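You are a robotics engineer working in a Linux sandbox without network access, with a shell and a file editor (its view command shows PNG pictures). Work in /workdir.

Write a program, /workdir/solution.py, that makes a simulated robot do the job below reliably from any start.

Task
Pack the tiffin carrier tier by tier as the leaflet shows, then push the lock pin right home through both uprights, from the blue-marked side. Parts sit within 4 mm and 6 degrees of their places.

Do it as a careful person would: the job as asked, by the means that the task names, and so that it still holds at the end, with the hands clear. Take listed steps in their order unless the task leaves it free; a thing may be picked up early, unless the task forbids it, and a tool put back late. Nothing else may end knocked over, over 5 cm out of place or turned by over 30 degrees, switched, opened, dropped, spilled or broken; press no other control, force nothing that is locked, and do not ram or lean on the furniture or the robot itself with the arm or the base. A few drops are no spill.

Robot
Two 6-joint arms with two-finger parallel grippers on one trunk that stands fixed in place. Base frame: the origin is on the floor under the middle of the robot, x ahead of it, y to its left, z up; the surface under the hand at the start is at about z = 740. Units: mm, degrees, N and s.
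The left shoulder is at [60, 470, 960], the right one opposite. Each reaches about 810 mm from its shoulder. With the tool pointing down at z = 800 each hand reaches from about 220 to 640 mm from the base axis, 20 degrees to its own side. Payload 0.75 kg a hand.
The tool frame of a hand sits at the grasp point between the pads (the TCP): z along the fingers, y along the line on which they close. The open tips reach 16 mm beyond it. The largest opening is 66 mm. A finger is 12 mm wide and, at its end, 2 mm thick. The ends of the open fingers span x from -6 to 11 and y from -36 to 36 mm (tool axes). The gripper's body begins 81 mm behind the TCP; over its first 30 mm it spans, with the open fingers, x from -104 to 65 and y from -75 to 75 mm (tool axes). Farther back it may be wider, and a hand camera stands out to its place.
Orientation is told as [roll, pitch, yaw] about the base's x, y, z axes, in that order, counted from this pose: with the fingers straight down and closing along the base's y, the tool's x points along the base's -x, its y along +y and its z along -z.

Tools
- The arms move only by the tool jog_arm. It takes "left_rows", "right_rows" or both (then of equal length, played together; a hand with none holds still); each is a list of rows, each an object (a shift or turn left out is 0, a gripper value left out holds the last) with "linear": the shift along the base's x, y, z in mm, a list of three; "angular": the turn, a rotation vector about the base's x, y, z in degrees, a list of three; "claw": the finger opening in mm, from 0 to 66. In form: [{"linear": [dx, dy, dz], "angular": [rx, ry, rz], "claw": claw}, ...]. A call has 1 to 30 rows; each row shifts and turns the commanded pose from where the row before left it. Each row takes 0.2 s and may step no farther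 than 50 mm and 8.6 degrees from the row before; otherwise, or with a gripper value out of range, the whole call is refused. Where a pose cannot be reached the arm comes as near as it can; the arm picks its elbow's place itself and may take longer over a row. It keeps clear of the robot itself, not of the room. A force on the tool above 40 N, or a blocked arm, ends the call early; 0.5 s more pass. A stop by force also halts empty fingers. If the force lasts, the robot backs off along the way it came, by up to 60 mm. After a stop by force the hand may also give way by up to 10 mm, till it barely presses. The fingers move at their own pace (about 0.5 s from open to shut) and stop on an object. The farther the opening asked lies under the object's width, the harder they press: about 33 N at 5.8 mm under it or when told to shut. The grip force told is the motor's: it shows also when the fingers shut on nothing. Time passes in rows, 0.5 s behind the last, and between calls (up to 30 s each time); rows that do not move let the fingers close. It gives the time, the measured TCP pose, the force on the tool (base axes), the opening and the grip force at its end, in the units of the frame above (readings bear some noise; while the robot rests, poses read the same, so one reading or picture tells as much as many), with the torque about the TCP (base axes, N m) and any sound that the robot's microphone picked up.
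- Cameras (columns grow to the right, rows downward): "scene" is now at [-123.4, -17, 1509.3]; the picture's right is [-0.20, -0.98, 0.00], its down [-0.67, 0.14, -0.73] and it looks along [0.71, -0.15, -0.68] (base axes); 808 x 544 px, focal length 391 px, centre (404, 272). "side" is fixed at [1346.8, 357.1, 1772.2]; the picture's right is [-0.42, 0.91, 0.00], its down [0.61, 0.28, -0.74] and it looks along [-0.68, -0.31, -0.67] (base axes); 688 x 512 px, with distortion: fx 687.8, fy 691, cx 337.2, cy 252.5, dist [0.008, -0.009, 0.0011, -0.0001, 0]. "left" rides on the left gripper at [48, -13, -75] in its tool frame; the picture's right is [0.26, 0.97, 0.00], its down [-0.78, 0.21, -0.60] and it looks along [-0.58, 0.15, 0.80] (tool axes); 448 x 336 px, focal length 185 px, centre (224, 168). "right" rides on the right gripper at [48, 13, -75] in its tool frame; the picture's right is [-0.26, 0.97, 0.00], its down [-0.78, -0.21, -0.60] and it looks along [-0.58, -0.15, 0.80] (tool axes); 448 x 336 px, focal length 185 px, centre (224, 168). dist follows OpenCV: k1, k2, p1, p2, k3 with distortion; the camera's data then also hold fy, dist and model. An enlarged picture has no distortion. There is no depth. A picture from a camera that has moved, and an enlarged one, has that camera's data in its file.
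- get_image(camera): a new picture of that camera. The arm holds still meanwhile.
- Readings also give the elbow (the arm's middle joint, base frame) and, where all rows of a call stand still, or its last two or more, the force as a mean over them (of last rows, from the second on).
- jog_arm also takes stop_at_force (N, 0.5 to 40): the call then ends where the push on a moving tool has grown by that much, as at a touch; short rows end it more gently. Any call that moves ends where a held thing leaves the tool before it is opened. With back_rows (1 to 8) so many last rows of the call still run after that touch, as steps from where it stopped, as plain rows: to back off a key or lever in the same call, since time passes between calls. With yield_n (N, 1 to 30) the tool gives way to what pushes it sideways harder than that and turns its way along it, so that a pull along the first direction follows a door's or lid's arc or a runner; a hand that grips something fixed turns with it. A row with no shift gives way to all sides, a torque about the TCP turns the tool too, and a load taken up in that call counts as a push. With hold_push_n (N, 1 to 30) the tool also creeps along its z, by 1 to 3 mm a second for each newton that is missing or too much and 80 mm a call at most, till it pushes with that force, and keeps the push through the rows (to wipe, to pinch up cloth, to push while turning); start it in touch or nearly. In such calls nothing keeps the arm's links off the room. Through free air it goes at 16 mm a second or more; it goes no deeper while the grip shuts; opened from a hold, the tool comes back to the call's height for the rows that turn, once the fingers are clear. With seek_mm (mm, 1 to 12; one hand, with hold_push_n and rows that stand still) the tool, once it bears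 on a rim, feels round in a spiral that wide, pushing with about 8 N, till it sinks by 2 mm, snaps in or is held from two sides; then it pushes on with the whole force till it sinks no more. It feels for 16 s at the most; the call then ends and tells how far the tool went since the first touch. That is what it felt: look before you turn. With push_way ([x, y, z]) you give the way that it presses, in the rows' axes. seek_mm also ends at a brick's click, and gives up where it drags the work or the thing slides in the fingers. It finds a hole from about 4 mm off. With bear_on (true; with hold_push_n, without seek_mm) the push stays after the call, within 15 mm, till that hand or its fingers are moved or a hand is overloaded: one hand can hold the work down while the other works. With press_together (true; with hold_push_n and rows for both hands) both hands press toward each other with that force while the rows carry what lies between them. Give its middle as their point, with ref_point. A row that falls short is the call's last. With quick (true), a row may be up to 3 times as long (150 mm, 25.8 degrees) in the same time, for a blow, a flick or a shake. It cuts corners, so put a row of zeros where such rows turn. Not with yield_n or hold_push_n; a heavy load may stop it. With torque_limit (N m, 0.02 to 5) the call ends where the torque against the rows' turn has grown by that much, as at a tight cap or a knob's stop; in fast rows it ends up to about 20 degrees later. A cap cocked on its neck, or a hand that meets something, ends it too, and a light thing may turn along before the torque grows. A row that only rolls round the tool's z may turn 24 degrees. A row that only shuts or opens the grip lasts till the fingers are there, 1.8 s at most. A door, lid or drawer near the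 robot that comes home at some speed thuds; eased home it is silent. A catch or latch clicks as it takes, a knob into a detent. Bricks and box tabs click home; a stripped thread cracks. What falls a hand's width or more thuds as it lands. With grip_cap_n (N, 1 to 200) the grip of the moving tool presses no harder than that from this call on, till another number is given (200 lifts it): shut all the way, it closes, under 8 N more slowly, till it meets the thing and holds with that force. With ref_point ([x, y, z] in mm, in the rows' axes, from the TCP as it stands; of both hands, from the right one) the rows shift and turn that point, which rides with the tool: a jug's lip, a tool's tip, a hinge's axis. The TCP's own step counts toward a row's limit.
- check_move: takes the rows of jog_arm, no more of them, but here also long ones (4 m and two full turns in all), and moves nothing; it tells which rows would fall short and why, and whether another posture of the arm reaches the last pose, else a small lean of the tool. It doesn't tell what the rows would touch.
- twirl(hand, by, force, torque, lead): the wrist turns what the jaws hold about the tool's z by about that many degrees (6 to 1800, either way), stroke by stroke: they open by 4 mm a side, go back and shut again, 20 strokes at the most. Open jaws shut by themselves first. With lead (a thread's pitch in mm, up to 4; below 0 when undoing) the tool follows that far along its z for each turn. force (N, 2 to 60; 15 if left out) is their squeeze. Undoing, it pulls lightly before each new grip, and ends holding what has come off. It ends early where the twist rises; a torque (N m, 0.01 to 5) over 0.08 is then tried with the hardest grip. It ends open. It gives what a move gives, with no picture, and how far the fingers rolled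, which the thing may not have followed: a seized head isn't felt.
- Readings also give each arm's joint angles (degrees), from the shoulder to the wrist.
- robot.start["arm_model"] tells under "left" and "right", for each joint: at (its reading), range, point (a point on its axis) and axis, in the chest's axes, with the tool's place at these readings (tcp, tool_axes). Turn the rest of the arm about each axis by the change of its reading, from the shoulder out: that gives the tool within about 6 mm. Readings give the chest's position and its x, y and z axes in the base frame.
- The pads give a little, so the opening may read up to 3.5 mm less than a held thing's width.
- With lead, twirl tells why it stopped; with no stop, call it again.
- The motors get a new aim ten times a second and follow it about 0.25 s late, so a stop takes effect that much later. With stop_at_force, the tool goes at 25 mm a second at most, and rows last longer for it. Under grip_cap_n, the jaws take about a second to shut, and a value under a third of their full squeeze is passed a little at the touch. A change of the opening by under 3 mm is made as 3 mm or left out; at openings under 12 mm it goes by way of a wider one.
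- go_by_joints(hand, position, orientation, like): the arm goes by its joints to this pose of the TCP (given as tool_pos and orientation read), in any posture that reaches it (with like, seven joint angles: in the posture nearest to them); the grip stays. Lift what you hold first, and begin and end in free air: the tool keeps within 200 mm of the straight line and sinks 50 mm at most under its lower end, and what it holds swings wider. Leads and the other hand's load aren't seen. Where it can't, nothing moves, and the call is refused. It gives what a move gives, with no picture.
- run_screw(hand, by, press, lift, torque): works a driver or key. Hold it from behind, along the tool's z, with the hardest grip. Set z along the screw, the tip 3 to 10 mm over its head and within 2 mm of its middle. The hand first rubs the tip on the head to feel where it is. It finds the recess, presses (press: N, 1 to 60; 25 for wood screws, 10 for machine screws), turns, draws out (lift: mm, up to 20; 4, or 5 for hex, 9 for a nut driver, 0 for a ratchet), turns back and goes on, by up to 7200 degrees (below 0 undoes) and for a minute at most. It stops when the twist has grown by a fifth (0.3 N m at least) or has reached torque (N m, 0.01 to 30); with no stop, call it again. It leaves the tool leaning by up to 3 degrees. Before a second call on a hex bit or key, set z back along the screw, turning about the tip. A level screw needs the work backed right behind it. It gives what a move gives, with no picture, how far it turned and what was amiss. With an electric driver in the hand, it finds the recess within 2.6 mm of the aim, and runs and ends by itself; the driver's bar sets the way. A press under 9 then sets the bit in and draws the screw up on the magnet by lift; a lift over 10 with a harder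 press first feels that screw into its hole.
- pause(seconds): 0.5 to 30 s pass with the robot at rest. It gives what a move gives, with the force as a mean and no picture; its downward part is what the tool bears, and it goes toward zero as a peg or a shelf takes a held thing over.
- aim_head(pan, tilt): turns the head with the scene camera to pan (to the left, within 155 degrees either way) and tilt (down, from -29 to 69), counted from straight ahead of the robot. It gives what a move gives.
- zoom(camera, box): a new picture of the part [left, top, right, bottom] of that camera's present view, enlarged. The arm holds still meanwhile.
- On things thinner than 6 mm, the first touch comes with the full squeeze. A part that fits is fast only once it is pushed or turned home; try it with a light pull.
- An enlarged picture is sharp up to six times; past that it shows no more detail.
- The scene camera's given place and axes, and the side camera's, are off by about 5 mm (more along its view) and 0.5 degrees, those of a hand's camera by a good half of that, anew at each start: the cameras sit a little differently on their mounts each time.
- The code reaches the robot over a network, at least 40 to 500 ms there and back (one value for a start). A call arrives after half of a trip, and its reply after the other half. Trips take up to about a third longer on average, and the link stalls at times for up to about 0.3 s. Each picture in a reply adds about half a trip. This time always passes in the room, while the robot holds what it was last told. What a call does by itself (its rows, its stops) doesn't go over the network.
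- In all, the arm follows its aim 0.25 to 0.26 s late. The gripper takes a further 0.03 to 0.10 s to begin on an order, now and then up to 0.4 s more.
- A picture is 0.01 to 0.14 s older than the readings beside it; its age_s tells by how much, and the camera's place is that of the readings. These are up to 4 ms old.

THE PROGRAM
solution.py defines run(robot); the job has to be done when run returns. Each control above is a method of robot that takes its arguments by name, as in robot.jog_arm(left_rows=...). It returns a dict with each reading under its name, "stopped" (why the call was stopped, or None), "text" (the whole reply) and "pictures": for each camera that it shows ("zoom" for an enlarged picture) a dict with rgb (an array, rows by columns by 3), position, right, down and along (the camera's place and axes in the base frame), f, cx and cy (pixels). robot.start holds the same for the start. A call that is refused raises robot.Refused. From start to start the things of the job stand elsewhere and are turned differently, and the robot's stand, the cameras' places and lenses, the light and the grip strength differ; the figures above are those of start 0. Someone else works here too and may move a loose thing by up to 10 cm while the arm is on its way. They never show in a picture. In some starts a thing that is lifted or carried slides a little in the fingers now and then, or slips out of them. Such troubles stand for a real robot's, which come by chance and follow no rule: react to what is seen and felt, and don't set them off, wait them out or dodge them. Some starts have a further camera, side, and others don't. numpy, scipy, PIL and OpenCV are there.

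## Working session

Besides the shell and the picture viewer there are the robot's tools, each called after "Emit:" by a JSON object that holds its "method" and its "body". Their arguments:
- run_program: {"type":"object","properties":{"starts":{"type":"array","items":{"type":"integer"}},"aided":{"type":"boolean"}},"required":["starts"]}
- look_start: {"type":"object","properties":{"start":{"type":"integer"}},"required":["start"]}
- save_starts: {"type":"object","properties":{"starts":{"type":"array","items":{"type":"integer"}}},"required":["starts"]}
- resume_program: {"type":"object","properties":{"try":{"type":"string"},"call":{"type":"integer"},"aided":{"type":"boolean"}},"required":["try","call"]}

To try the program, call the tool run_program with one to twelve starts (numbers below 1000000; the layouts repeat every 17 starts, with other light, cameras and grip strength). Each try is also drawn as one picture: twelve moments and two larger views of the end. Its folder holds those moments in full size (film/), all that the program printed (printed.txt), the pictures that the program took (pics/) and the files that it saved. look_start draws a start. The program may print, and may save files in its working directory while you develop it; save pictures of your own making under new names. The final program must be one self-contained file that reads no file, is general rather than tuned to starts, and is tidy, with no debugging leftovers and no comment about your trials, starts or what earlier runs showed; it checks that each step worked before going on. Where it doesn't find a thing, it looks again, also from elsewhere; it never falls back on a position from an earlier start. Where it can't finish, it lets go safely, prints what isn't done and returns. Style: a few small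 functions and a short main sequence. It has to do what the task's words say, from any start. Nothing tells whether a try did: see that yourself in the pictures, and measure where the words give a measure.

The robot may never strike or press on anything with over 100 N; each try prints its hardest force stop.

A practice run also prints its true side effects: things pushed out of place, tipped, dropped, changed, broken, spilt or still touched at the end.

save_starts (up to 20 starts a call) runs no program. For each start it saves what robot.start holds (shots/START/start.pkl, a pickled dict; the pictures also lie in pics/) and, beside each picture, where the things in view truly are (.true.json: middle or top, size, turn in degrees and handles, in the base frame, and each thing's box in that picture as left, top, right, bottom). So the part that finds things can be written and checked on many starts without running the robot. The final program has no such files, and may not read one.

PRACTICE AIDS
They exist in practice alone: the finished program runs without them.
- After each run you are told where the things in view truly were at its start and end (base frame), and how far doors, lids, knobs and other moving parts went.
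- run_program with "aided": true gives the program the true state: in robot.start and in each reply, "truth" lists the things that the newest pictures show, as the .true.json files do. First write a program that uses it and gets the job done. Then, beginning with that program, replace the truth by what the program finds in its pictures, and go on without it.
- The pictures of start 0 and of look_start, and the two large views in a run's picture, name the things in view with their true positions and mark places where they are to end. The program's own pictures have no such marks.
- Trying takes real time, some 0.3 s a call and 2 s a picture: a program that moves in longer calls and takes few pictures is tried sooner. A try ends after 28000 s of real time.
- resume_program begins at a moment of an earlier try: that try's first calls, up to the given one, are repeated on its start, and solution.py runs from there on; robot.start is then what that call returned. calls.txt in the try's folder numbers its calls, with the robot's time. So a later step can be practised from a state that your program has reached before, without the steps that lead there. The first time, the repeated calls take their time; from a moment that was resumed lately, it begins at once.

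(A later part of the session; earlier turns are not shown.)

```bash
cd /workdir; python3 dev/acc.py 019; grep -E "PLAN|SURVEY|PRINT|SEARCH|UNLOAD|False sc" runs/019_start4/log.txt | cut -c1-200
```

```text
019_start11 chutney pot True [ 1.5  2.2  1.  -1.1 -0.   0.2] true worst 4.2
019_start11 chutney pot True [-1.3 -0.4  1.3 -0.2  0.1 -0.3] true worst 4.2
019_start11 chutney pot True [-1.2  0.3  0.6  0.3 -0.2  0.2] true worst 4.2
019_start11 chutney pot True [ 0.3 -0.9  0.8  0.3  0.4 -0.1] true worst 4.6
019_start6 chutney pot True [-0.7  0.1  0.9 -0.  -0.   0. ] true worst 66.4
019_start8 curry box True [-0.7  1.7  0.5 -0.  -0.1 -0.2] true worst 3.5
019_start9 rice box True [-2.2 -1.4  1.4 -0.7 -0.4  0.5] true worst 4.2
green tier   n=7 true mean 1.1 max 2.0 | est mean 1.1 max 1.7 | z mean 0.9 sd 0.5
rice box     n=12 true mean 2.3 max 4.2 | est mean 1.3 max 2.6 | z mean 1.0 sd 0.6
yellow tier  n=5 true mean 1.0 max 1.4 | est mean 1.3 max 2.1 | z mean -0.3 sd 1.8
chutney pot  n=20 true mean 5.6 max 66.4 | est mean 1.1 max 2.7 | z mean 0.7 sd 0.3
red tier     n=5 true mean 1.6 max 2.2 | est mean 1.1 max 1.9 | z mean 0.8 sd 0.9
curry box    n=10 true mean 2.0 max 3.5 | est mean 1.2 max 1.8 | z mean 0.9 sd 0.7
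lid          n=5 true mean 1.6 max 2.2 | est mean 1.3 max 1.8 | z mean 0.2 sd 0.7
lock pin     n=4 true mean 0.6 max 1.1 | est mean 0.7 max 1.8 | z mean -1.5 sd 0.6
  8   21    find scene frame [493.5 332.2 740. ] x1 False sc 0.24 0.24 0.23 n 407 d [-0.6  0.7 -0.2 -0.2  0.2  0.9] 
  9   21    find scene frame [ 528.1 -359.1  740. ] x1 False sc 0.33 0.32 0.31 n 428 d [-25.   46.9  51.6   0.3   0.8 -16.1] 
 23   21 SURVEY missing [] fences 1125
 23   21 PLAN ('0.0', 'chutney pot', 'left', 'lean 0', array([271.9,  11.4, 742.5]), array([478., 222., 740.]), '30', 'table 0.0') cpu 2
 35   83 PLAN ('0.0', 'chutney pot', 'left', 'lean 0', array([272.8,  11.2, 764.4]), array([478., 222., 740.]), '30', 'table 0.0') cpu 1
 67  116 SURVEY missing [] fences 1116
 67  116 PLAN ('1.8', 'frame', 'left', 'lean 0', array([395.4,  69.1, 740. ]), array([286.,  30., 740.]), '-105', 'table 1.7') cpu 1
 77  147 PLAN ('1.8', 'frame', 'left', 'lean 1', array([394.8,  74.9, 757.7]), array([286.,  30., 740.]), '-105', 'table 1.7') cpu 0
 91  163    scene/frame False sc 0.55 0.42 0.41 n 425 d [ 6.  -3.3  6.3  0.9 -2.5 -0.3] err [-7.1 -2.9 -4.5] h-1.9 l0.1/4
 94  176    scene/frame False sc 0.56 0.46 0.38 n 425 d [ 6.4 -3.8  7.1  1.  -2.5 -0.7] err [-7.1 -2.9 -4.5] h-1.9 l0.1/4
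109  176    find scene frame [733.  215.4 740. ] x1 False sc 0.37 0.37 0.36 n 377 d [ 20.7 -44.1 -14.9   0.8  -1.7 -19.8] 
110  176    find scene frame [297.7 636.2 740. ] x1 False sc 0.29 0.19 0.17 n 422 d [ 44.5 -88.4  10.5   0.   -0.1   8.4] 
111  176    find scene frame [754.5 -71.  740. ] x1 False sc 0.35 0.31 0.31 n 408 d [ 0.6 -1.2 22.8 -0.1  1.1 -1.9] 
112  176    find scene frame [503.9 641.6 740. ] x1 False sc 0.28 0.27 0.27 n 377 d [ -8.3 -66.6  10.1   0.5   0.1  -4.9] 
112  176 SURVEY missing ['frame'] fences 1116
112  176 SEARCH_FOR
114  176    find scene frame [499.4 334.2 740. ] x4 False sc 0.25 0.25 0.25 n 318 d [  2.4   2.4   2.   -0.    0.4 -17.9] 
115  176    find scene frame [ 528.9 -358.8  740. ] x4 False sc 0.35 0.35 0.34 n 399 d [-16.6  41.8  27.9  -0.2  -0.4  -1.1] 
116  176    find scene frame [298.  635.7 740. ] x4 False sc 0.31 0.30 0.30 n 450 d [ 29.7 -23.8  21.2   0.2   0.    4. ] 
117  176    find scene frame [734.4 216.1 740. ] x4 False sc 0.41 0.40 0.39 n 375 d [ 15.2  -9.2 -17.4   1.7  -2.1  -6.7] 
121  359 PLAN ('2.6', 'curry box', 'right', 'lean 24', array([ 439.6, -106.9,  749.7]), array([ 622., -162.,  740.]), '-75', 'table 0.0') cpu 2
132  381 PLAN ('2.4', 'curry box', 'right', 'lean 24', array([ 448.9, -104.9,  742.4]), array([ 622., -162.,  740.]), '-75', 'table 0.0') cpu 1
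150  421    scene/frame False sc 0.10 0.10 0.10 n 382 d [ -2.9  11.  -13.7   0.3   0.   -0.7] err [ 179.4 -287.7   -4.4] h-38.2 l0.1/4
165  421    find scene frame [732.9 218.6 740. ] x1 False sc 0.38 0.38 0.37 n 373 d [ 31.9 -20.6  -6.9   1.5  -2.    7.1] 
166  421    find scene frame [295.4 635.4 740. ] x1 False sc 0.30 0.27 0.18 n 422 d [ 20.6  88.7  17.    0.2   0.4 -24.7] 
167  421    find scene frame [755.9 -65.8 740. ] x1 False sc 0.33 0.32 0.32 n 409 d [-0.3  1.3 20.   0.1  1.  -2.3] 
168  421    find scene frame [449.3 629.1 740. ] x1 False sc 0.26 0.26 0.26 n 353 d [ 46.7 -78.    4.1   0.6   0.7   2.1] 
168  421 SURVEY missing ['frame'] fences 1107
168  421 SEARCH_FOR
170  421    find scene frame [499.3 335.2 740. ] x4 False sc 0.25 0.25 0.25 n 320 d [ 0.3  1.3 -0.3 -0.2  0.3 11.3] 
171  421    find scene frame [ 533.1 -356.2  740. ] x4 False sc 0.34 0.34 0.34 n 405 d [-19.2  37.4  26.9  -0.1  -0.4  14.2] 
172  421    find scene frame [294.7 635.  740. ] x4 False sc 0.31 0.31 0.31 n 449 d [-11.5  37.3  18.7  -0.1   0.1 -25.2] 
173  421    find scene frame [733.8 219.6 740. ] x4 False sc 0.41 0.39 0.39 n 375 d [ 12.3  -5.4 -13.5   2.1  -1.8  -6.6] 
176  560    find right frame [687.4 261.  740. ] x4 False sc 0.00 0.00 0.00 n 0 d [ 0. -0. -0. -0.  0. -0.] 
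178  591 PLAN ('19.5', 'frame', 'right', 'lean 15', array([ 497.4, -330.8,  740. ]), array([418.,  42., 740.]), '-105', 'table 17.7') cpu 0
182  602    right/frame False sc 0.21 0.20 0.13 n 388 d [  4.8   0.   -5.1   0.3   1.2 -21.9] err [ 200.  -365.1   -4.5] h129.1 l1.1/4
182  602 PRINT Looking again: the frame is not under the hand
199  614    find scene frame [733.1 218.5 740. ] x1 False sc 0.38 0.38 0.36 n 374 d [ 35.8 -24.5 -10.1   2.   -1.5   7.8] 
200  614    find scene frame [295.4 635.3 740. ] x1 False sc 0.29 0.27 0.20 n 421 d [  2.8 -87.1  17.3   0.3  -0.1  -9.3] 
201  614    find scene frame [755.9 -65.9 740. ] x1 False sc 0.35 0.34 0.32 n 384 d [ 25.5 -18.7   2.2  -0.3   1.    8.4] 
202  614    find scene frame [449.2 629.1 740. ] x1 False sc 0.27 0.26 0.25 n 319 d [-36.9 -78.4  -2.8   0.5   0.6 -27.6] 
202  614 SURVEY missing ['frame'] fences 1116
202  614 SEARCH_FOR
204  614    find scene frame [499.3 335.2 740. ] x4 False sc 0.25 0.25 0.25 n 319 d [-0.9 -3.2 -4.4 -0.2 -1.2 -7.5] 
205  614    find scene frame [ 533.1 -356.2  740. ] x4 False sc 0.37 0.35 0.35 n 385 d [-30.2  41.6  25.5   0.   -0.8  -0.5] 
206  614    find scene frame [294.8 635.1 740. ] x4 False sc 0.32 0.31 0.30 n 449 d [ 26.4 -56.9  18.8   0.2  -0.    4.3] 
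207  614    find scene frame [734.7 220.  740. ] x4 False sc 0.39 0.39 0.39 n 373 d [ 10.7  -3.6 -12.7   1.7  -2.2  -7.2] 
210  752    find right frame [702.8 259.2 740. ] x4 False sc 0.00 0.00 0.00 n 0 d [ 0.  0.  0. -0.  0. -0.] 
211  752    find right frame [583.9 117.4 740. ] x4 False sc 0.00 0.00 0.00 n 0 d [-0.  0.  0. -0.  0. -0.] 
212  752    find right frame [412.2 -74.1 740. ] x4 False sc 0.37 0.35 0.35 n 136 d [-46.1 -13.6  -5.8  -0.4   0.4 -25.9] 
214  799 PLAN ('19.8', 'frame', 'right', 'lean 15', array([ 498. , -366.2,  740. ]), array([418.,  42., 740.]), '-105', 'table 18.3') cpu 1
218  810    right/frame False sc 0.31 0.30 0.27 n 371 d [-6.5 -9.7  5.6  1.4  1.2 10.1] err [ 201.  -402.2   -4.5] h-162.8 l0.0/4
218  810 PRINT Looking again: the frame is not under the hand
235  821    find scene frame [297.4 635.3 740. ] x1 False sc 0.29 0.27 0.26 n 450 d [  3.  -90.7  11.9   0.   -0.  -10.4] 
236  821    find scene frame [733.3 218.3 740. ] x1 False sc 0.37 0.36 0.34 n 374 d [ 24.3 -26.1 -10.    1.   -2.1  -7.8] 
237  821    find scene frame [755.8 -66.1 740. ] x1 False sc 0.34 0.34 0.34 n 447 d [ 2.9 -7.9 18.9  0.1  0.4  9.8] 
238  821    find scene frame [449.1 628.8 740. ] x1 False sc 0.26 0.25 0.25 n 372 d [-21.4  23.1  -6.3  -0.1   0.3  18.6] 
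238  821 SURVEY missing ['frame'] fences 1107
238  821 SEARCH_FOR
240  821    find scene frame [499.7 335.  740. ] x4 False sc 0.25 0.25 0.25 n 322 d [  0.4   0.6  -0.9  -0.2   0.5 -21. ] 
241  821    find scene frame [ 533.2 -356.2  740. ] x4 False sc 0.37 0.36 0.34 n 387 d [ 27.4 -64.9   8.7  -0.1   0.6 -30.3] 
242  821    find scene frame [296.7 634.8 740. ] x4 False sc 0.31 0.31 0.31 n 448 d [ 12.3 -64.   16.2  -0.1  -0.2 -10.8] 
243  821    find scene frame [734.9 219.7 740. ] x4 False sc 0.40 0.39 0.38 n 375 d [-21.5  21.5 -10.7   1.9  -2.1  22.8] 
246  923    find right frame [705.7 263.9 740. ] x4 False sc 0.00 0.00 0.00 n 0 d [ 0. -0.  0.  0. -0.  0.] 
247  923    find right frame [404.7 -72.3 740. ] x4 False sc 0.39 0.37 0.37 n 135 d [-24.4 -28.5  -4.1  -0.6  -1.3   4.2] 
248  923    find right frame [586.5 127.5 740. ] x4 False sc 0.00 0.00 0.00 n 0 d [ 0. -0.  0.  0.  0. -0.] 
249  923    find right frame [ 413.6 -270.3  740. ] x4 False sc 0.50 0.47 0.46 n 38 d [-9.1 40.8  0.4  0.  -0.1  4.3] 
252  953    find right frame [ 482.  -105.6  740. ] x4 False sc 0.17 0.15 0.15 n 132 d [ 32.  -40.    1.3  -0.3  -0.1  15.3] 
253  953    find right frame [ 509.1 -292.   740. ] x4 False sc 0.48 0.47 0.47 n 139 d [-64.4  32.3  -3.3   2.7   3.3  26.1] 
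254  953    find right frame [721.6 131.9 740. ] x4 False sc 0.00 0.00 0.00 n 0 d [0. 0. 0. 0. 0. 0.] 
259 1014 PLAN None cpu 0
259 1014 PRINT Looking again: there is no way to pack the green tier
260 1014    scene/frame False sc 0.37 0.34 0.31 n 412 d [-10.2 -17.4  -2.7   0.1   1.7  -3.3] err [496.6 -95.   -4.6] h-159.2 l0.1/4
275 1014    find scene frame [295.5 635.4 740. ] x1 False sc 0.24 0.18 0.16 n 403 d [  21.9 -107.7   -2.7   -0.     0.2    5.7] 
276 1014    find scene frame [733.6 218.9 740. ] x1 False sc 0.39 0.35 0.35 n 372 d [ 30.3 -37.1 -12.6   1.6  -1.8  -6.9] 
277 1014    find scene frame [756.4 -65.8 740. ] x1 False sc 0.34 0.33 0.33 n 404 d [ 1.2 -0.5 23.8 -0.   0.5 -3. ] 
278 1014    find scene frame [449.2 629.1 740. ] x1 False sc 0.27 0.26 0.26 n 307 d [-48.7 -74.1   1.6  -0.2   0.4 -26.7] 
278 1014 SURVEY missing ['frame'] fences 1107
278 1014 SEARCH_FOR
280 1014    find scene frame [500.2 335.5 740. ] x4 False sc 0.25 0.25 0.25 n 321 d [15.1 25.2 -0.6 -0.4  0.2 -4.9] 
281 1014    find scene frame [ 534.2 -356.   740. ] x4 False sc 0.40 0.36 0.35 n 370 d [ 19.6 -80.1   9.3   0.    0.7 -45.1] 
282 1014    find scene frame [295.8 634.9 740. ] x4 False sc 0.31 0.31 0.30 n 449 d [ 29.2 -29.7  15.8  -0.1  -0.    3.7] 
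283 1014    find scene frame [735.1 220.1 740. ] x4 False sc 0.40 0.40 0.40 n 372 d [ 11.9  -0.9 -12.6   2.3  -1.5   8.3] 
286 1115    find right frame [714.7 273.7 740. ] x4 False sc 0.00 0.00 0.00 n 0 d [ 0.  0. -0. -0.  0. -0.] 
287 1115    find right frame [590.5 132.4 740. ] x4 False sc 0.00 0.00 0.00 n 0 d [ 0. -0. -0. -0.  0. -0.] 
288 1115    find right frame [413.7 -65.6 740. ] x4 False sc 0.38 0.35 0.34 n 136 d [-49.8  -2.6  -2.1  -0.5  -0.2 -43.6] 
289 1115    find right frame [ 517.3 -363.5  740. ] x4 False sc 0.52 0.52 0.52 n 204 d [-0.9 -3.2 -3.6  0.2  1.9 17.9] 
292 1150    find right frame [ 482.3 -108.2  740. ] x4 False sc 0.16 0.16 0.16 n 205 d [  1.3  50.2   6.6   0.6  -0.1 -19.9] 
293 1150    find right frame [ 507.6 -292.6  740. ] x4 False sc 0.69 0.47 0.47 n 49 d [-56.4 -58.8  -8.7  -2.7   2.4 -29.5] 
294 1150    find right frame [723.4 143.7 740. ] x4 False sc 0.00 0.00 0.00 n 0 d [ 0.  0.  0. -0.  0. -0.] 
295 1150    find right frame [662.3  99.9 740. ] x4 False sc 0.18 0.18 0.18 n 35 d [ 1.7 -1.7 -0.6 -0.   0.1 -2.4] 
298 1188    find right frame [774.  -69.5 740. ] x4 False sc 0.58 0.57 0.57 n 265 d [ -0.6   6.8 -13.8   0.9   1.4  35.1] 
299 1188    find right frame [ 534.1 -341.7  740. ] x4 False sc 0.43 0.43 0.42 n 249 d [ 42.8 -51.8  -5.7   0.2   0.7   5.9] 
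300 1188    find right frame [515.4 327.6 740. ] x4 False sc 0.62 0.61 0.60 n 39 d [-3.2  3.4  0.7 -0.  -0.1 -0. ] 
301 1188    find right frame [656.2 232.7 740. ] x4 False sc 0.00 0.00 0.00 n 0 d [-0.  0.  0.  0. -0.  0.] 
304 1234    find right frame [ 406.1 -234.   740. ] x4 False sc 0.42 0.39 0.39 n 201 d [-98.4 -24.3  14.9  -0.5   1.1   4.4] 
305 1234    find right frame [416.3 328.6 740. ] x4 False sc 0.71 0.62 0.62 n 35 d [-52.3 -52.   -7.9  -0.2   0.6  -0.7] 
306 1234    find right frame [ 392.4 -155.4  740. ] x4 False sc 0.34 0.33 0.33 n 275 d [31.1 11.6  2.5  0.5 -1.3  2. ] 
307 1234    find right frame [ 366.6 -110.2  740. ] x4 False sc 0.46 0.45 0.42 n 291 d [ 32.4 -39.1 -10.5   2.5   0.1  -5.1] 
312 1310    find left frame [647.   37.1 740. ] x4 False sc 0.00 0.00 0.00 n 0 d [ 0.  0.  0. -0. -0. -0.] 
315 1318    find left frame [489.1 328.4 740. ] x4 False sc 0.50 0.49 0.49 n 176 d [ 20.6   4.3   0.1   0.4   2.  -30.9] 
316 1318    find left frame [641.4 188.4 740. ] x4 False sc 0.00 0.00 0.00 n 0 d [0. 0. 0. 0. 0. 0.] 
317 1318    find left frame [457.2 630.2 740. ] x4 False sc 0.30 0.27 0.26 n 349 d [ 84.3 -53.9   6.7   0.6   0.    3.7] 
320 1364    find left frame [491.6 339.  740. ] x4 False sc 0.45 0.45 0.44 n 268 d [-27.1  33.7   7.1  -0.6  -0.1  -7.4] 
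321 1364    find left frame [ 620.6 -109.6  740. ] x4 False sc 0.00 0.00 0.00 n 0 d [ 0.  0.  0. -0. -0.  0.] 
322 1364    find left frame [466.9 -99.1 740. ] x4 False sc 0.24 0.24 0.24 n 197 d [ -9.2  32.3  -0.8   0.1   0.4 -26.7] 
323 1364    find left frame [595.3 103.1 740. ] x4 False sc 0.50 0.50 0.49 n 129 d [  4.4 -67.1   3.   -1.4   0.1  18.3] 
326 1415    find left frame [401.1 301.1 740. ] x4 False sc 0.41 0.37 0.36 n 287 d [-29.9  74.8   8.7  -0.5  -1.6  34.6] 
327 1415    find left frame [ 335.9 -268.3  740. ] x4 False sc 0.57 0.57 0.57 n 28 d [ 3.5  3.4  0.3 -0.   0.   2.6] 
328 1415    find left frame [ 306.2 -129.4  740. ] x4 False sc 0.55 0.55 0.55 n 77 d [-30.1 -17.8   0.5  -0.3   0.2  17.4] 
330 1464 PRINT Giving up: a frame is nowhere to be seen
330 1464 PRINT Not packed: green tier, rice box, yellow tier, chutney pot, red tier, curry box, lid, lock pin
```

View /workdir/runs/019_start4/film.png

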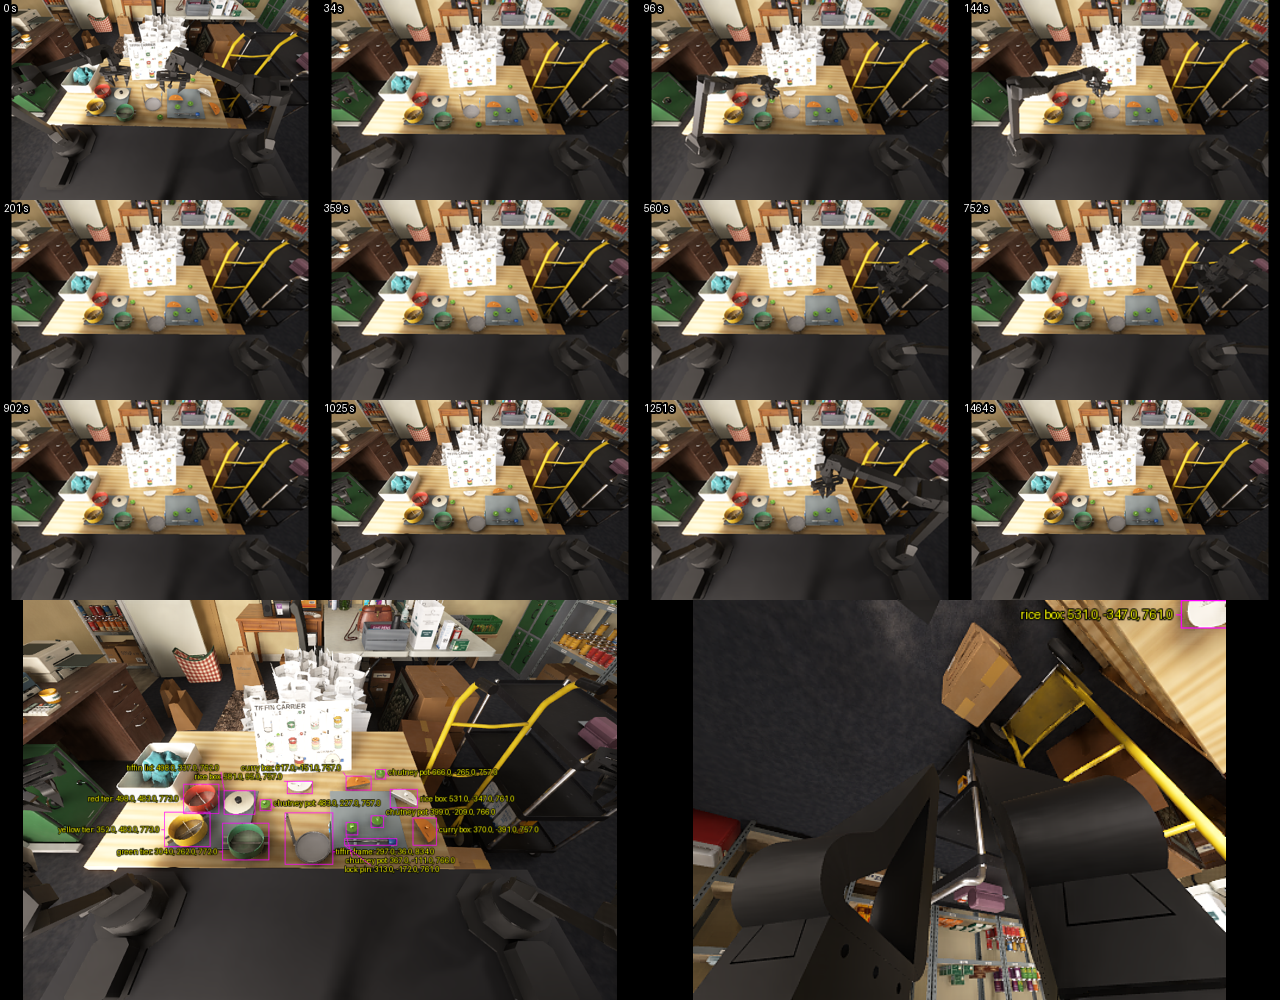

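```bash
cd /workdir && grep -E "find .* True" runs/019_start4/log.txt | tail -5 | cut -c1-200; echo; awk '$1>=185 && $1<=340' runs/019_start5/log.txt | grep -vE "tight|scene/(chut|curry|red|yell|lid|lock|frame|green)|choose" | cut -c1-190 | head -130
```

```text
 22   21    find scene chutney pot [268.9  11.4 745. ] x1 True sc 0.84 0.84 0.84 n 127 d [ 6.3  0.1 -8.9 -0.5  0.2 -0. ] err [-11.1  -3.5   2.5] h102.0 l0.5/0
 23   21    find scene lock pin [ 300.1 -253.8  758. ] x1 True sc 0.83 0.83 0.83 n 142 d [ 0.7 -2.8 -0.5  0.   2.5 27.9] err [-7.8 -4.6 -5.8] h-3.9 l2.0/90
177  560    find right frame [ 518.4 -360.3  740. ] x4 True sc 0.61 0.51 0.51 n 104 d [ 3.2 29.   0.4 -2.6 -0.  23.8] err [ 200.  -365.1   -4.5] h129.1 l1.1/4
213  752    find right frame [ 515.5 -365.   740. ] x4 True sc 0.59 0.59 0.59 n 193 d [ -7.7  -2.6  -0.6   0.1   2.5 -12.9] err [ 201.  -402.2   -4.5] h-162.8 l0.0/4
257  989    find right frame [765.1 -73.2 740. ] x4 True sc 0.59 0.58 0.58 n 259 d [  5.4  -0.6 -23.    1.7   1.5  -7.9] err [496.6 -95.   -4.6] h-159.2 l0.1/4

189  266 SURVEY missing [] fences 873
189  266 PLAN ('1.5', 'rice box', 'right', 'lean 12', array([ 624.2, -449.7,  741.2]), array([370.7, -21.2, 750. ]), '-120', 'in') cpu 0
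189  266 PICK rice box
189  266 PARK
191  283  move right 42 to [ 621.2 -467.3  853.9] miss [ 1.9  0.6 -0.9] [-0.   0.6 -0.1] q [-4. 46. 58. 12. 73. 96.] F [3.3, -1.2, 3.0]
192  284  claw 31 29.9
193  284    right/rice box True sc 0.91 n 124 d [-2.3  1.5  0.7 -0.5  0.1  0.1] err [ 1.7 -2.8  1. ] h0.2 l0.5/0
194  286  move right 5 to [ 621.  -462.5  814.5] miss [-0.7 -1.4 -0.8] [ 0.4  0.4 -0.3] q [-3. 50. 60. 13. 69. 95.] F [1.3, 0.4, 3.1]
195  286    right/rice box False sc 0.26 0.20 0.05 n 132 d [  9.8 -17.6 -20.2   9.1  67.5 -22. ] err [-13.3 -68.8   1. ] h4.2 l0.5/0
195  286 PRINT Looking again: the rice box is not under the hand
195  286 REGROUP
195  286 PARK
195  286 PARK
197  297  move right 44 to [ 209.  -598.2 1089.2] miss [-2.   1.6 -1.3] [ 0.5 -0.1  0.1] q [-41. -38. 118.   0.  90.  -3.] F [3.8, -0.9, 3.7]
204  297    scene/rice box True sc 0.67 n 148 d [-0.6 -3.8  4.2  0.  -0.  -0. ] err [-9.9 -5.1 11.8] h-0.3 l3.0/0
211  297    find scene rice box [ 636.  -382.8  745. ] x1 True sc 0.80 0.80 0.44 n 163 d [  1.5  -0.9   1.2   0.1   0.  -19.2] err [-2.9 -1.2  5.5] h-0.2 l0.1/0
211  297 SURVEY missing [] fences 882
211  297 PLAN ('1.6', 'rice box', 'right', 'lean 12', array([ 635.2, -382.3,  745.5]), array([325.4,   4.8, 750. ]), '60', 'in') cpu 0
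211  297 PICK rice box
211  297 PARK
213  315  move right 43 to [ 631.9 -398.1  858.4] miss [ 1.9 -1.3 -1.5] [ 0.6 -0.1  0.3] q [  4.  47.  55.  12.  72. -72.] F [2.2, 0.4, 3.1]
214  316  claw 31 29.9
215  316    right/rice box True sc 0.83 n 150 d [-4.7  1.6 -3.5  0.5  0.   0.1] err [ 0.9 -3.1  2. ] h-0.2 l0.3/0
216  318  move right 6 to [ 637.2 -392.6  816.3] miss [ 0.6 -1.9 -0.9] [ 0.2  0.  -0. ] q [  4.  52.  54.  12.  69. -72.] F [-16.7, -0.9, 0.8]
217  318    right/rice box True sc 0.80 n 127 d [ 0.   0.1 -0.2  0.1 -0.1  0. ] err [ 0.9 -3.1  1.9] h-0.2 l0.4/0
218  320  move right 5 to [ 639.  -383.6  782.6] miss [-0.   0.4 -0.3] [ 0.  -0.2 -0. ] q [  5.  56.  53.  12.  66. -72.] F [-16.6, -2.4, 1.9]
219  321  claw 0 13.8
220  323  move right 5 to [ 637.4 -382.6  800. ] miss [-3.   0.6 -7.7] [-1.1  0.2  0.1] q [  5.  55.  52.  12.  69. -72.] F [0.2, -1.1, -6.5]
221  323    right/rice box True sc 0.81 n 107 d [ 0.3 -0.2 -0.3  0.1 -0.1  0.2] err [ 0.8 -3.   1.4] h0.1 l1.4/1
221  323 PLAN ('1.0', 'rice box', 'right', 'lean 12', array([ 635.4, -383.1,  759.4]), array([325.4,   4.8, 750. ]), '60', 'in') cpu 0
221  323 PUT_IN rice box
223  334  move right 43 to [324.7   3.7 966.2] miss [-0.5 -0.9 -5.7] [ 1.4  0.4 -0.1] q [ 65.  44.  41. -11.  97.  92.] F [9.9, 20.8, 2.7]
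224  334    right/rice box True sc 0.79 n 107 d [ 0.  -0.  -0.1  0.  -0.1 -0.1] err [ 3.9 -2.2  3.3] h-0.2 l1.2/1
225  334    right/frame True sc 0.78 n 160 d [-1.2  1.   0.9 -0.3 -0.1  0.1] err [ 3.2 -2.9  0.5] h0.2 l0.0/0
225  334    right/green tier True sc 0.85 n 162 d [ 0.2 -1.2  1.6 -0.1  0.1  0.1] err [ 2.7 -3.1 -0. ] h0.2 l0.0/0
225  334    right/rice box True sc 0.84 n 107 d [ 0.1  0.   0.1 -0.  -0.1 -0.1] err [ 1.8 -2.2  2.5] h-0.4 l1.0/1
226  334    scene/rice box True sc 0.83 n 74 d [-1.6  1.8  2.6  0.2  0.1 -0. ] err [ 1.9 -2.5  2.1] h-0.3 l1.1/1
227  336  move right 1 to [324.3   5.6 971.6] miss [-0.8  0.8 -0.5] [ 0.2  0.2 -0. ] q [ 65.  44.  40. -11.  97.  92.] F [-1.2, -2.1, -6.7]
227  336 LINE_UP rice box 48 2
228  340  move right 17 to [325.1   5.5 841.4] miss [-0.2  0.5  2.3] [-0.2 -0.1  0. ] q [ 66.  47.  60. -12.  75.  97.] F [2.0, 2.6, 2.0]
229  340    right/frame True sc 0.80 n 69 d [-0.1 -0.5  0.4 -0.1  0.  -0.1] err [ 3.1 -3.   0.5] h0.4 l0.0/0
229  340    right/green tier True sc 0.88 n 135 d [-0.3 -0.4  1.1 -0.1  0.2  0.1] err [ 2.7 -3.1 -0. ] h0.3 l0.0/0
229  340    right/rice box True sc 0.82 n 107 d [-0.   0.4  0.5  0.1 -0.1  0.3] err [ 2.8 -2.4  1.1] h0.6 l0.2/0
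230  340    scene/rice box True sc 0.75 n 48 d [-1.8  2.3  4.   0.  -0.2 -0.1] err [ 3.  -2.7  0.6] h0.5 l0.4/0
230  340 LINE_UP rice box 22 1.2
231  342  move right 4 to [325.4   5.1 814.4] miss [ 0.1 -0.   1.4] [-0.4 -0.1 -0.1] q [ 66.  49.  61. -12.  71.  97.] F [1.4, 2.7, 1.9]
232  342    right/frame True sc 0.78 n 48 d [ 0.2  0.3 -0.3 -0.  -0.  -0.1] err [ 3.2 -3.1  0.5] h0.2 l0.0/0
232  342    right/green tier True sc 0.91 n 132 d [-0.1 -0.1  0.3 -0.1  0.1  0.2] err [ 2.8 -3.1  0. ] h0.2 l0.0/0
232  342    right/rice box True sc 0.85 n 103 d [ 0.   0.2  0.4 -0.4  0.1  0.3] err [ 3.1 -2.3  1.4] h0.7 l0.5/0
233  342    scene/rice box True sc 0.90 n 36 d [-1.1  1.6  2.8 -0.  -0.2 -0.1] err [ 3.  -2.4  1.1] h0.6 l0.6/0
234  346  move right 11 to [325.9   4.3 791.6] miss [ 0.4 -0.8  3. ] [0.1 0.2 0.1] q [ 65.  51.  61. -12.  70.  98.] F [-4.2, -6.4, 7.1]
235  346    right/frame True sc 0.81 n 46 d [-0.3  0.  -0.5 -0.   0.  -0.3] err [ 3.2 -2.8  0.5] h0.0 l0.0/0
235  346    right/green tier True sc 0.91 n 98 d [-0.1  0.   0.2 -0.   0.   0.2] err [ 2.9 -2.8  0. ] h0.0 l0.0/0
235  346    right/rice box True sc 0.85 n 68 d [ 0.1 -0.2  0.  -0.2 -0.1  0.6] err [ 2.4 -2.4  0.8] h0.8 l0.1/0
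236  346    scene/rice box None sc 0.00 n 0 d [-0.  0.  0.  0.  0. -0.] err [ 2.5 -2.5  0.9] h0.8 l0.1/0
236  346 seated rice box True [-0.5 -1.2  0.9 -0.1 -0.1  0.7] TRUE [([344.0, -4.0, 829.0], -120.0, 0, [740.0, 919.0]), ([321.0, 8.0, 767.0], 60.0, 0, [750.0, 784.0])]
236  346 seated rice box False [-0.5 -1.2  0.9 -0.1 -0.1  0.7] TRUE [([344.0, -4.0, 829.0], -120.0, 0, [740.0, 919.0]), ([321.0, 8.0, 767.0], 60.0, 0, [750.0, 784.0])]
236  346 LINE_UP rice box 4 1.0
237  347  move right 1 to [325.5   3.7 793.3] miss [-0.2 -1.6 -1.7] [0.5 0.5 0. ] q [ 65.  51.  61. -11.  71.  98.] F [-6.0, -13.4, 0.5]
238  348  move right 1 to [326.8   6.4 796.8] miss [1.1 1.1 1.8] [-0.1  0.2  0.2] q [ 65.  51.  60. -11.  71.  98.] F [2.9, 2.9, -5.8]
239  349  move right 1 to [325.5   4.8 793.3] miss [-0.3 -0.5 -1.6] [ 0.1 -0.2  0.2] q [ 65.  51.  61. -12.  70.  99.] F [4.4, 8.2, -4.3]
240  349    right/frame True sc 0.80 n 46 d [ 0.2  0.  -0.4 -0.1 -0.1 -0.2] err [ 3.3 -3.   0.5] h0.1 l0.0/0
240  349    right/green tier True sc 0.91 n 100 d [-0.2 -0.   0.6  0.   0.1  0.1] err [ 3. -3.  0.] h0.0 l0.0/0
240  349    right/rice box True sc 0.84 n 68 d [ 0.1 -0.4 -0.3 -0.3 -0.2  0.5] err [ 2.6 -2.8  0.4] h1.3 l0.4/0
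241  349    scene/rice box None sc 0.00 n 0 d [0. 0. 0. 0. 0. 0.] err [ 3.6 -2.8  0.4] h1.3 l0.4/0
242  351  move right 1 to [325.6   5.1 796.3] miss [-0.1 -0.2  1.3] [0.1 0.  0.2] q [ 65.  51.  60. -11.  71.  99.] F [-2.0, -3.8, -5.1]
243  351    right/frame True sc 0.83 n 46 d [-0.1  0.2 -0.3 -0.1  0.   0. ] err [ 3.4 -3.   0.5] h0.2 l0.0/0
243  351    right/green tier True sc 0.91 n 105 d [-0.   0.   0.4  0.  -0.1  0. ] err [ 3.1 -3.   0. ] h0.1 l0.0/0
243  351    right/rice box True sc 0.80 n 74 d [-0.1 -0.2 -0.1 -0.1  0.1  0. ] err [ 3.2 -2.4  0.6] h0.9 l0.1/0
244  351    scene/rice box None sc 0.00 n 0 d [ 0. -0. -0. -0. -0.  0.] err [ 3.2 -3.4  0.6] h0.9 l0.1/0
244  351 LET_GO rice box
245  353  claw 33 33.0
246  355  move right 9 to [327.2   4.5 840.4] miss [ 1.1 -1.  -2.2] [ 0.1 -0.3  0.1] q [ 65.  48.  58. -11.  77.  98.] F [0.2, -1.4, -5.0]
247  355    right/frame True sc 0.75 n 67 d [ 0.2  0.3 -1.1  0.1  0.1  0.2] err [ 3.2 -3.   0.5] h0.3 l0.0/0
247  355    right/green tier True sc 0.90 n 180 d [-0.   0.3  0.3  0.1  0.2 -0. ] err [ 3.  -3.1 -0. ] h0.2 l0.0/0
247  355    right/rice box True sc 0.86 n 128 d [ 0.  -0.4 -5.6 -0.8  0.1 -0.9] err [ 3.  -2.9  2.2] h-0.1 l0.8/0
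248  355    scene/rice box True sc 0.80 n 62 d [ 1.5 -2.9 -6.4  0.1 -0.1 -0.1] err [ 3.1 -3.   1.3] h-0.1 l0.6/0
248  355 SEATED rice box True [ 0.5 -0.3  1.4 -0.6  0.1 -1.2] TRUE [([344.0, -4.0, 829.0], -120.0, 0, [740.0, 919.0]), ([320.0, 10.0, 767.0], 59.0, 0, [750.0, 784.0])]
248  355 PLAN ('6.3', 'rice box', 'left', 'lean 24', array([610.9,  99.4, 751.8]), array([466., 138., 740.]), '-105', 'table 4.1') cpu 2
248  355 PICK rice box
248  355 PARK
249  362  move right 18 to [329.6   4.5 949.2] miss [ 2.1 -0.1  1.6] [-0.3  0.2  0.3] q [ 65.  44.  44. -11.  93.  94.] F [-3.0, -3.8, -4.5]
251  372  move right 45 to [ 209.6 -599.1 1089.6] miss [-0.6  0.9 -0.8] [ 0.7 -0.3 -0. ] q [-40. -38. 118.  -0.  90.  -2.] F [4.9, -0.9, 4.0]
253  381  move left 40 to [579.5 113.1 859. ] miss [ 2.9 -0.5 -1.5] [-0.2 -0.1 -0.1] q [-36.  45.  62.   7.  48.  -7.] F [1.8, 0.1, 3.0]
254  383  claw 31 30.7
255  383    left/rice box True sc 0.65 n 150 d [ 0.1  8.9 -8.3 -1.   0.3 -0. ] err [-3.4 -4.1  5.3] h-0.4 l2.5/0
256  385  move left 6 to [599.1 107.6 818.2] miss [-0.8 -0.   0.2] [-0.1  0.2  0.1] q [-35.  54.  53.   5.  49.  -5.] F [-13.5, 8.8, 0.9]
257  385    left/rice box True sc 0.62 n 141 d [ 0.7  1.3 -1.9 -0.5  0.1  0. ] err [-2.4 -4.   4.4] h-0.4 l2.2/0
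258  387  move left 5 to [614.6 101.3 785.9] miss [0.  0.1 0.2] [-0.1  0.1  0.3] q [-34.  62.  44.   5.  51.  -4.] F [-16.7, 10.4, 1.7]
259  389  claw 0 0.0
260  390  move left 5 to [615.2 102.9 807.3] miss [-1.1  1.2 -4.9] [ 0.3  0.3 -0.1] q [-34.  60.  44.   4.  53.  -3.] F [0.4, -1.4, -5.3]
260  390 PRINT Looking again: the rice box is not seen in the hand
260  390 REGROUP
260  390 PARK
262  401  move left 48 to [ 208.7  598.  1087.9] miss [-1.3 -3.  -1.9] [ 0.4 -0.7  0.7] q [ 42. -37. 117.  -1.  90.   6.] F [3.7, 1.3, 4.5]
262  401 PARK
275  401    find scene rice box [623.2  95.8 745. ] x1 True sc 0.67 0.67 0.67 n 148 d [-1.  -9.6  9.6  3.   0.5 15.8] err [-7.3 -4.9  8.6] h-0.1 l2.9/0
275  401 SURVEY missing [] fences 882
275  401 PLAN ('7.0', 'rice box', 'left', 'lean 24', array([619.5,  97.5, 748.4]), array([442., 126., 740.]), '-105', 'table 4.2') cpu 2
275  401 PICK rice box
275  401 PARK
277  425  move left 42 to [586.9 111.3 855. ] miss [ 1.5 -0.5 -2.2] [-0.1 -0.  -0.6] q [-35.  47.  59.   6.  50.  -7.] F [2.7, -0.6, 2.9]
278  426  claw 31 30.9
279  426    left/rice box True sc 0.63 n 150 d [ 0.2  5.3 -4.7 -1.1  0.1  0. ] err [-2.7 -4.3  4. ] h-0.1 l2.2/0
280  428  move left 6 to [606.1 105.6 815.1] miss [-0.5  0.3 -1.8] [-0.2  0.3 -0.1] q [-35.  56.  49.   5.  51.  -5.] F [-15.0, 9.3, 1.9]
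281  428    left/rice box True sc 0.61 n 139 d [ 0.7  0.6 -1.2 -0.3  0.1  0. ] err [-2.1 -4.3  3.5] h-0.1 l2.0/0
282  430  move left 5 to [619.7  99.1 784.1] miss [-1.1  0.2 -0.7] [-0.3  0.1  0. ] q [-34.  64.  40.   5.  53.  -4.] F [-16.6, 10.7, 1.6]
283  432  claw 0 13.8
284  433 TEXT ['stopped in row 3 (left hand): the held thing left the tool; the commanded pose is now the measured one']
285  434 PRINT Looking again: the left arm was stopped: stopped in row 3 (left hand): the held thing left the tool; the commanded pose is now the measured one
285  434 REGROUP
285  434 PARK
287  446  move left 51 to [ 208.2  598.6 1085.2] miss [-1.9 -2.  -4.9] [0.  0.  0.4] q [ 42. -37. 117.  -0.  91.   5.] F [4.6, 1.5, 3.3]
287  446 PARK
300  446    find scene rice box [627.9  92.6 745. ] x1 True sc 0.66 0.66 0.66 n 148 d [ -7.1  -8.6  10.5   2.9   0.  -14.9] err [-7.  -5.3  8.7] h-0.0 l2.8/0
300  446 SURVEY missing [] fences 882
300  446 PLAN ('7.5', 'rice box', 'left', 'lean 24', array([623.7,  95.2, 748.5]), array([502., 150., 740.]), '-90', 'table 4.2') cpu 2
300  446 PICK rice box
300  446 PARK
302  469  move left 42 to [589.4 108.6 852.7] miss [-0.5 -1.3 -4.7] [-0.  -0.  -0.3] q [-35.  48.  57.   6.  50.  -5.] F [1.9, -1.2, 3.1]
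303  471  claw 31 30.9
304  471    left/rice box True sc 0.64 n 150 d [ 0.2  5.4 -4.7 -0.9  0.2 -0. ] err [-2.3 -4.6  4.1] h-0.1 l2.2/0
305  473  move left 6 to [612.1 104.5 816.6] miss [ 1.   1.2 -0.4] [ 0.1  0.2 -0.2] q [-34.  57.  46.   4.  53.  -3.] F [-14.8, 9.6, 1.2]
306  473    left/rice box True sc 0.62 n 139 d [ 0.4  0.7 -1.2 -0.3  0.1 -0. ] err [-1.8 -4.6  3.5] h-0.0 l2.0/0
307  475  move left 5 to [625.2  96.5 783.1] miss [-0.  -0.2 -1.8] [-0.1 -0.  -0.2] q [-34.  66.  35.   4.  55.  -3.] F [-17.6, 11.3, 2.3]
308  476  move left 1 to [623.4  98.  780.2] miss [-1.7  1.4 -4.6] [-0.1  0.5 -0. ] q [-34.  66.  36.   4.  55.  -3.] F [17.1, -12.0, -4.5]
309  477  move left 1 to [625.6  96.6 786.6] miss [ 0.5 -0.   1.8] [-0.   0.1 -0.1] q [-34.  66.  35.   4.  55.  -2.] F [-3.8, 1.7, -4.3]
310  478  move left 1 to [626.6  95.3 786.5] miss [ 1.5 -1.3  1.7] [ 0.1 -0.4  0.4] q [-34.  66.  35.   4.  55.  -2.] F [10.7, -7.9, -2.5]
311  479  claw 0 0.0
312  480  move left 5 to [627.7  96.7 810.6] miss [ 0.3  0.2 -2.2] [-0.   0.  -0.1] q [-34.  64.  34.   4.  58.  -2.] F [10.8, -9.2, -4.8]
```

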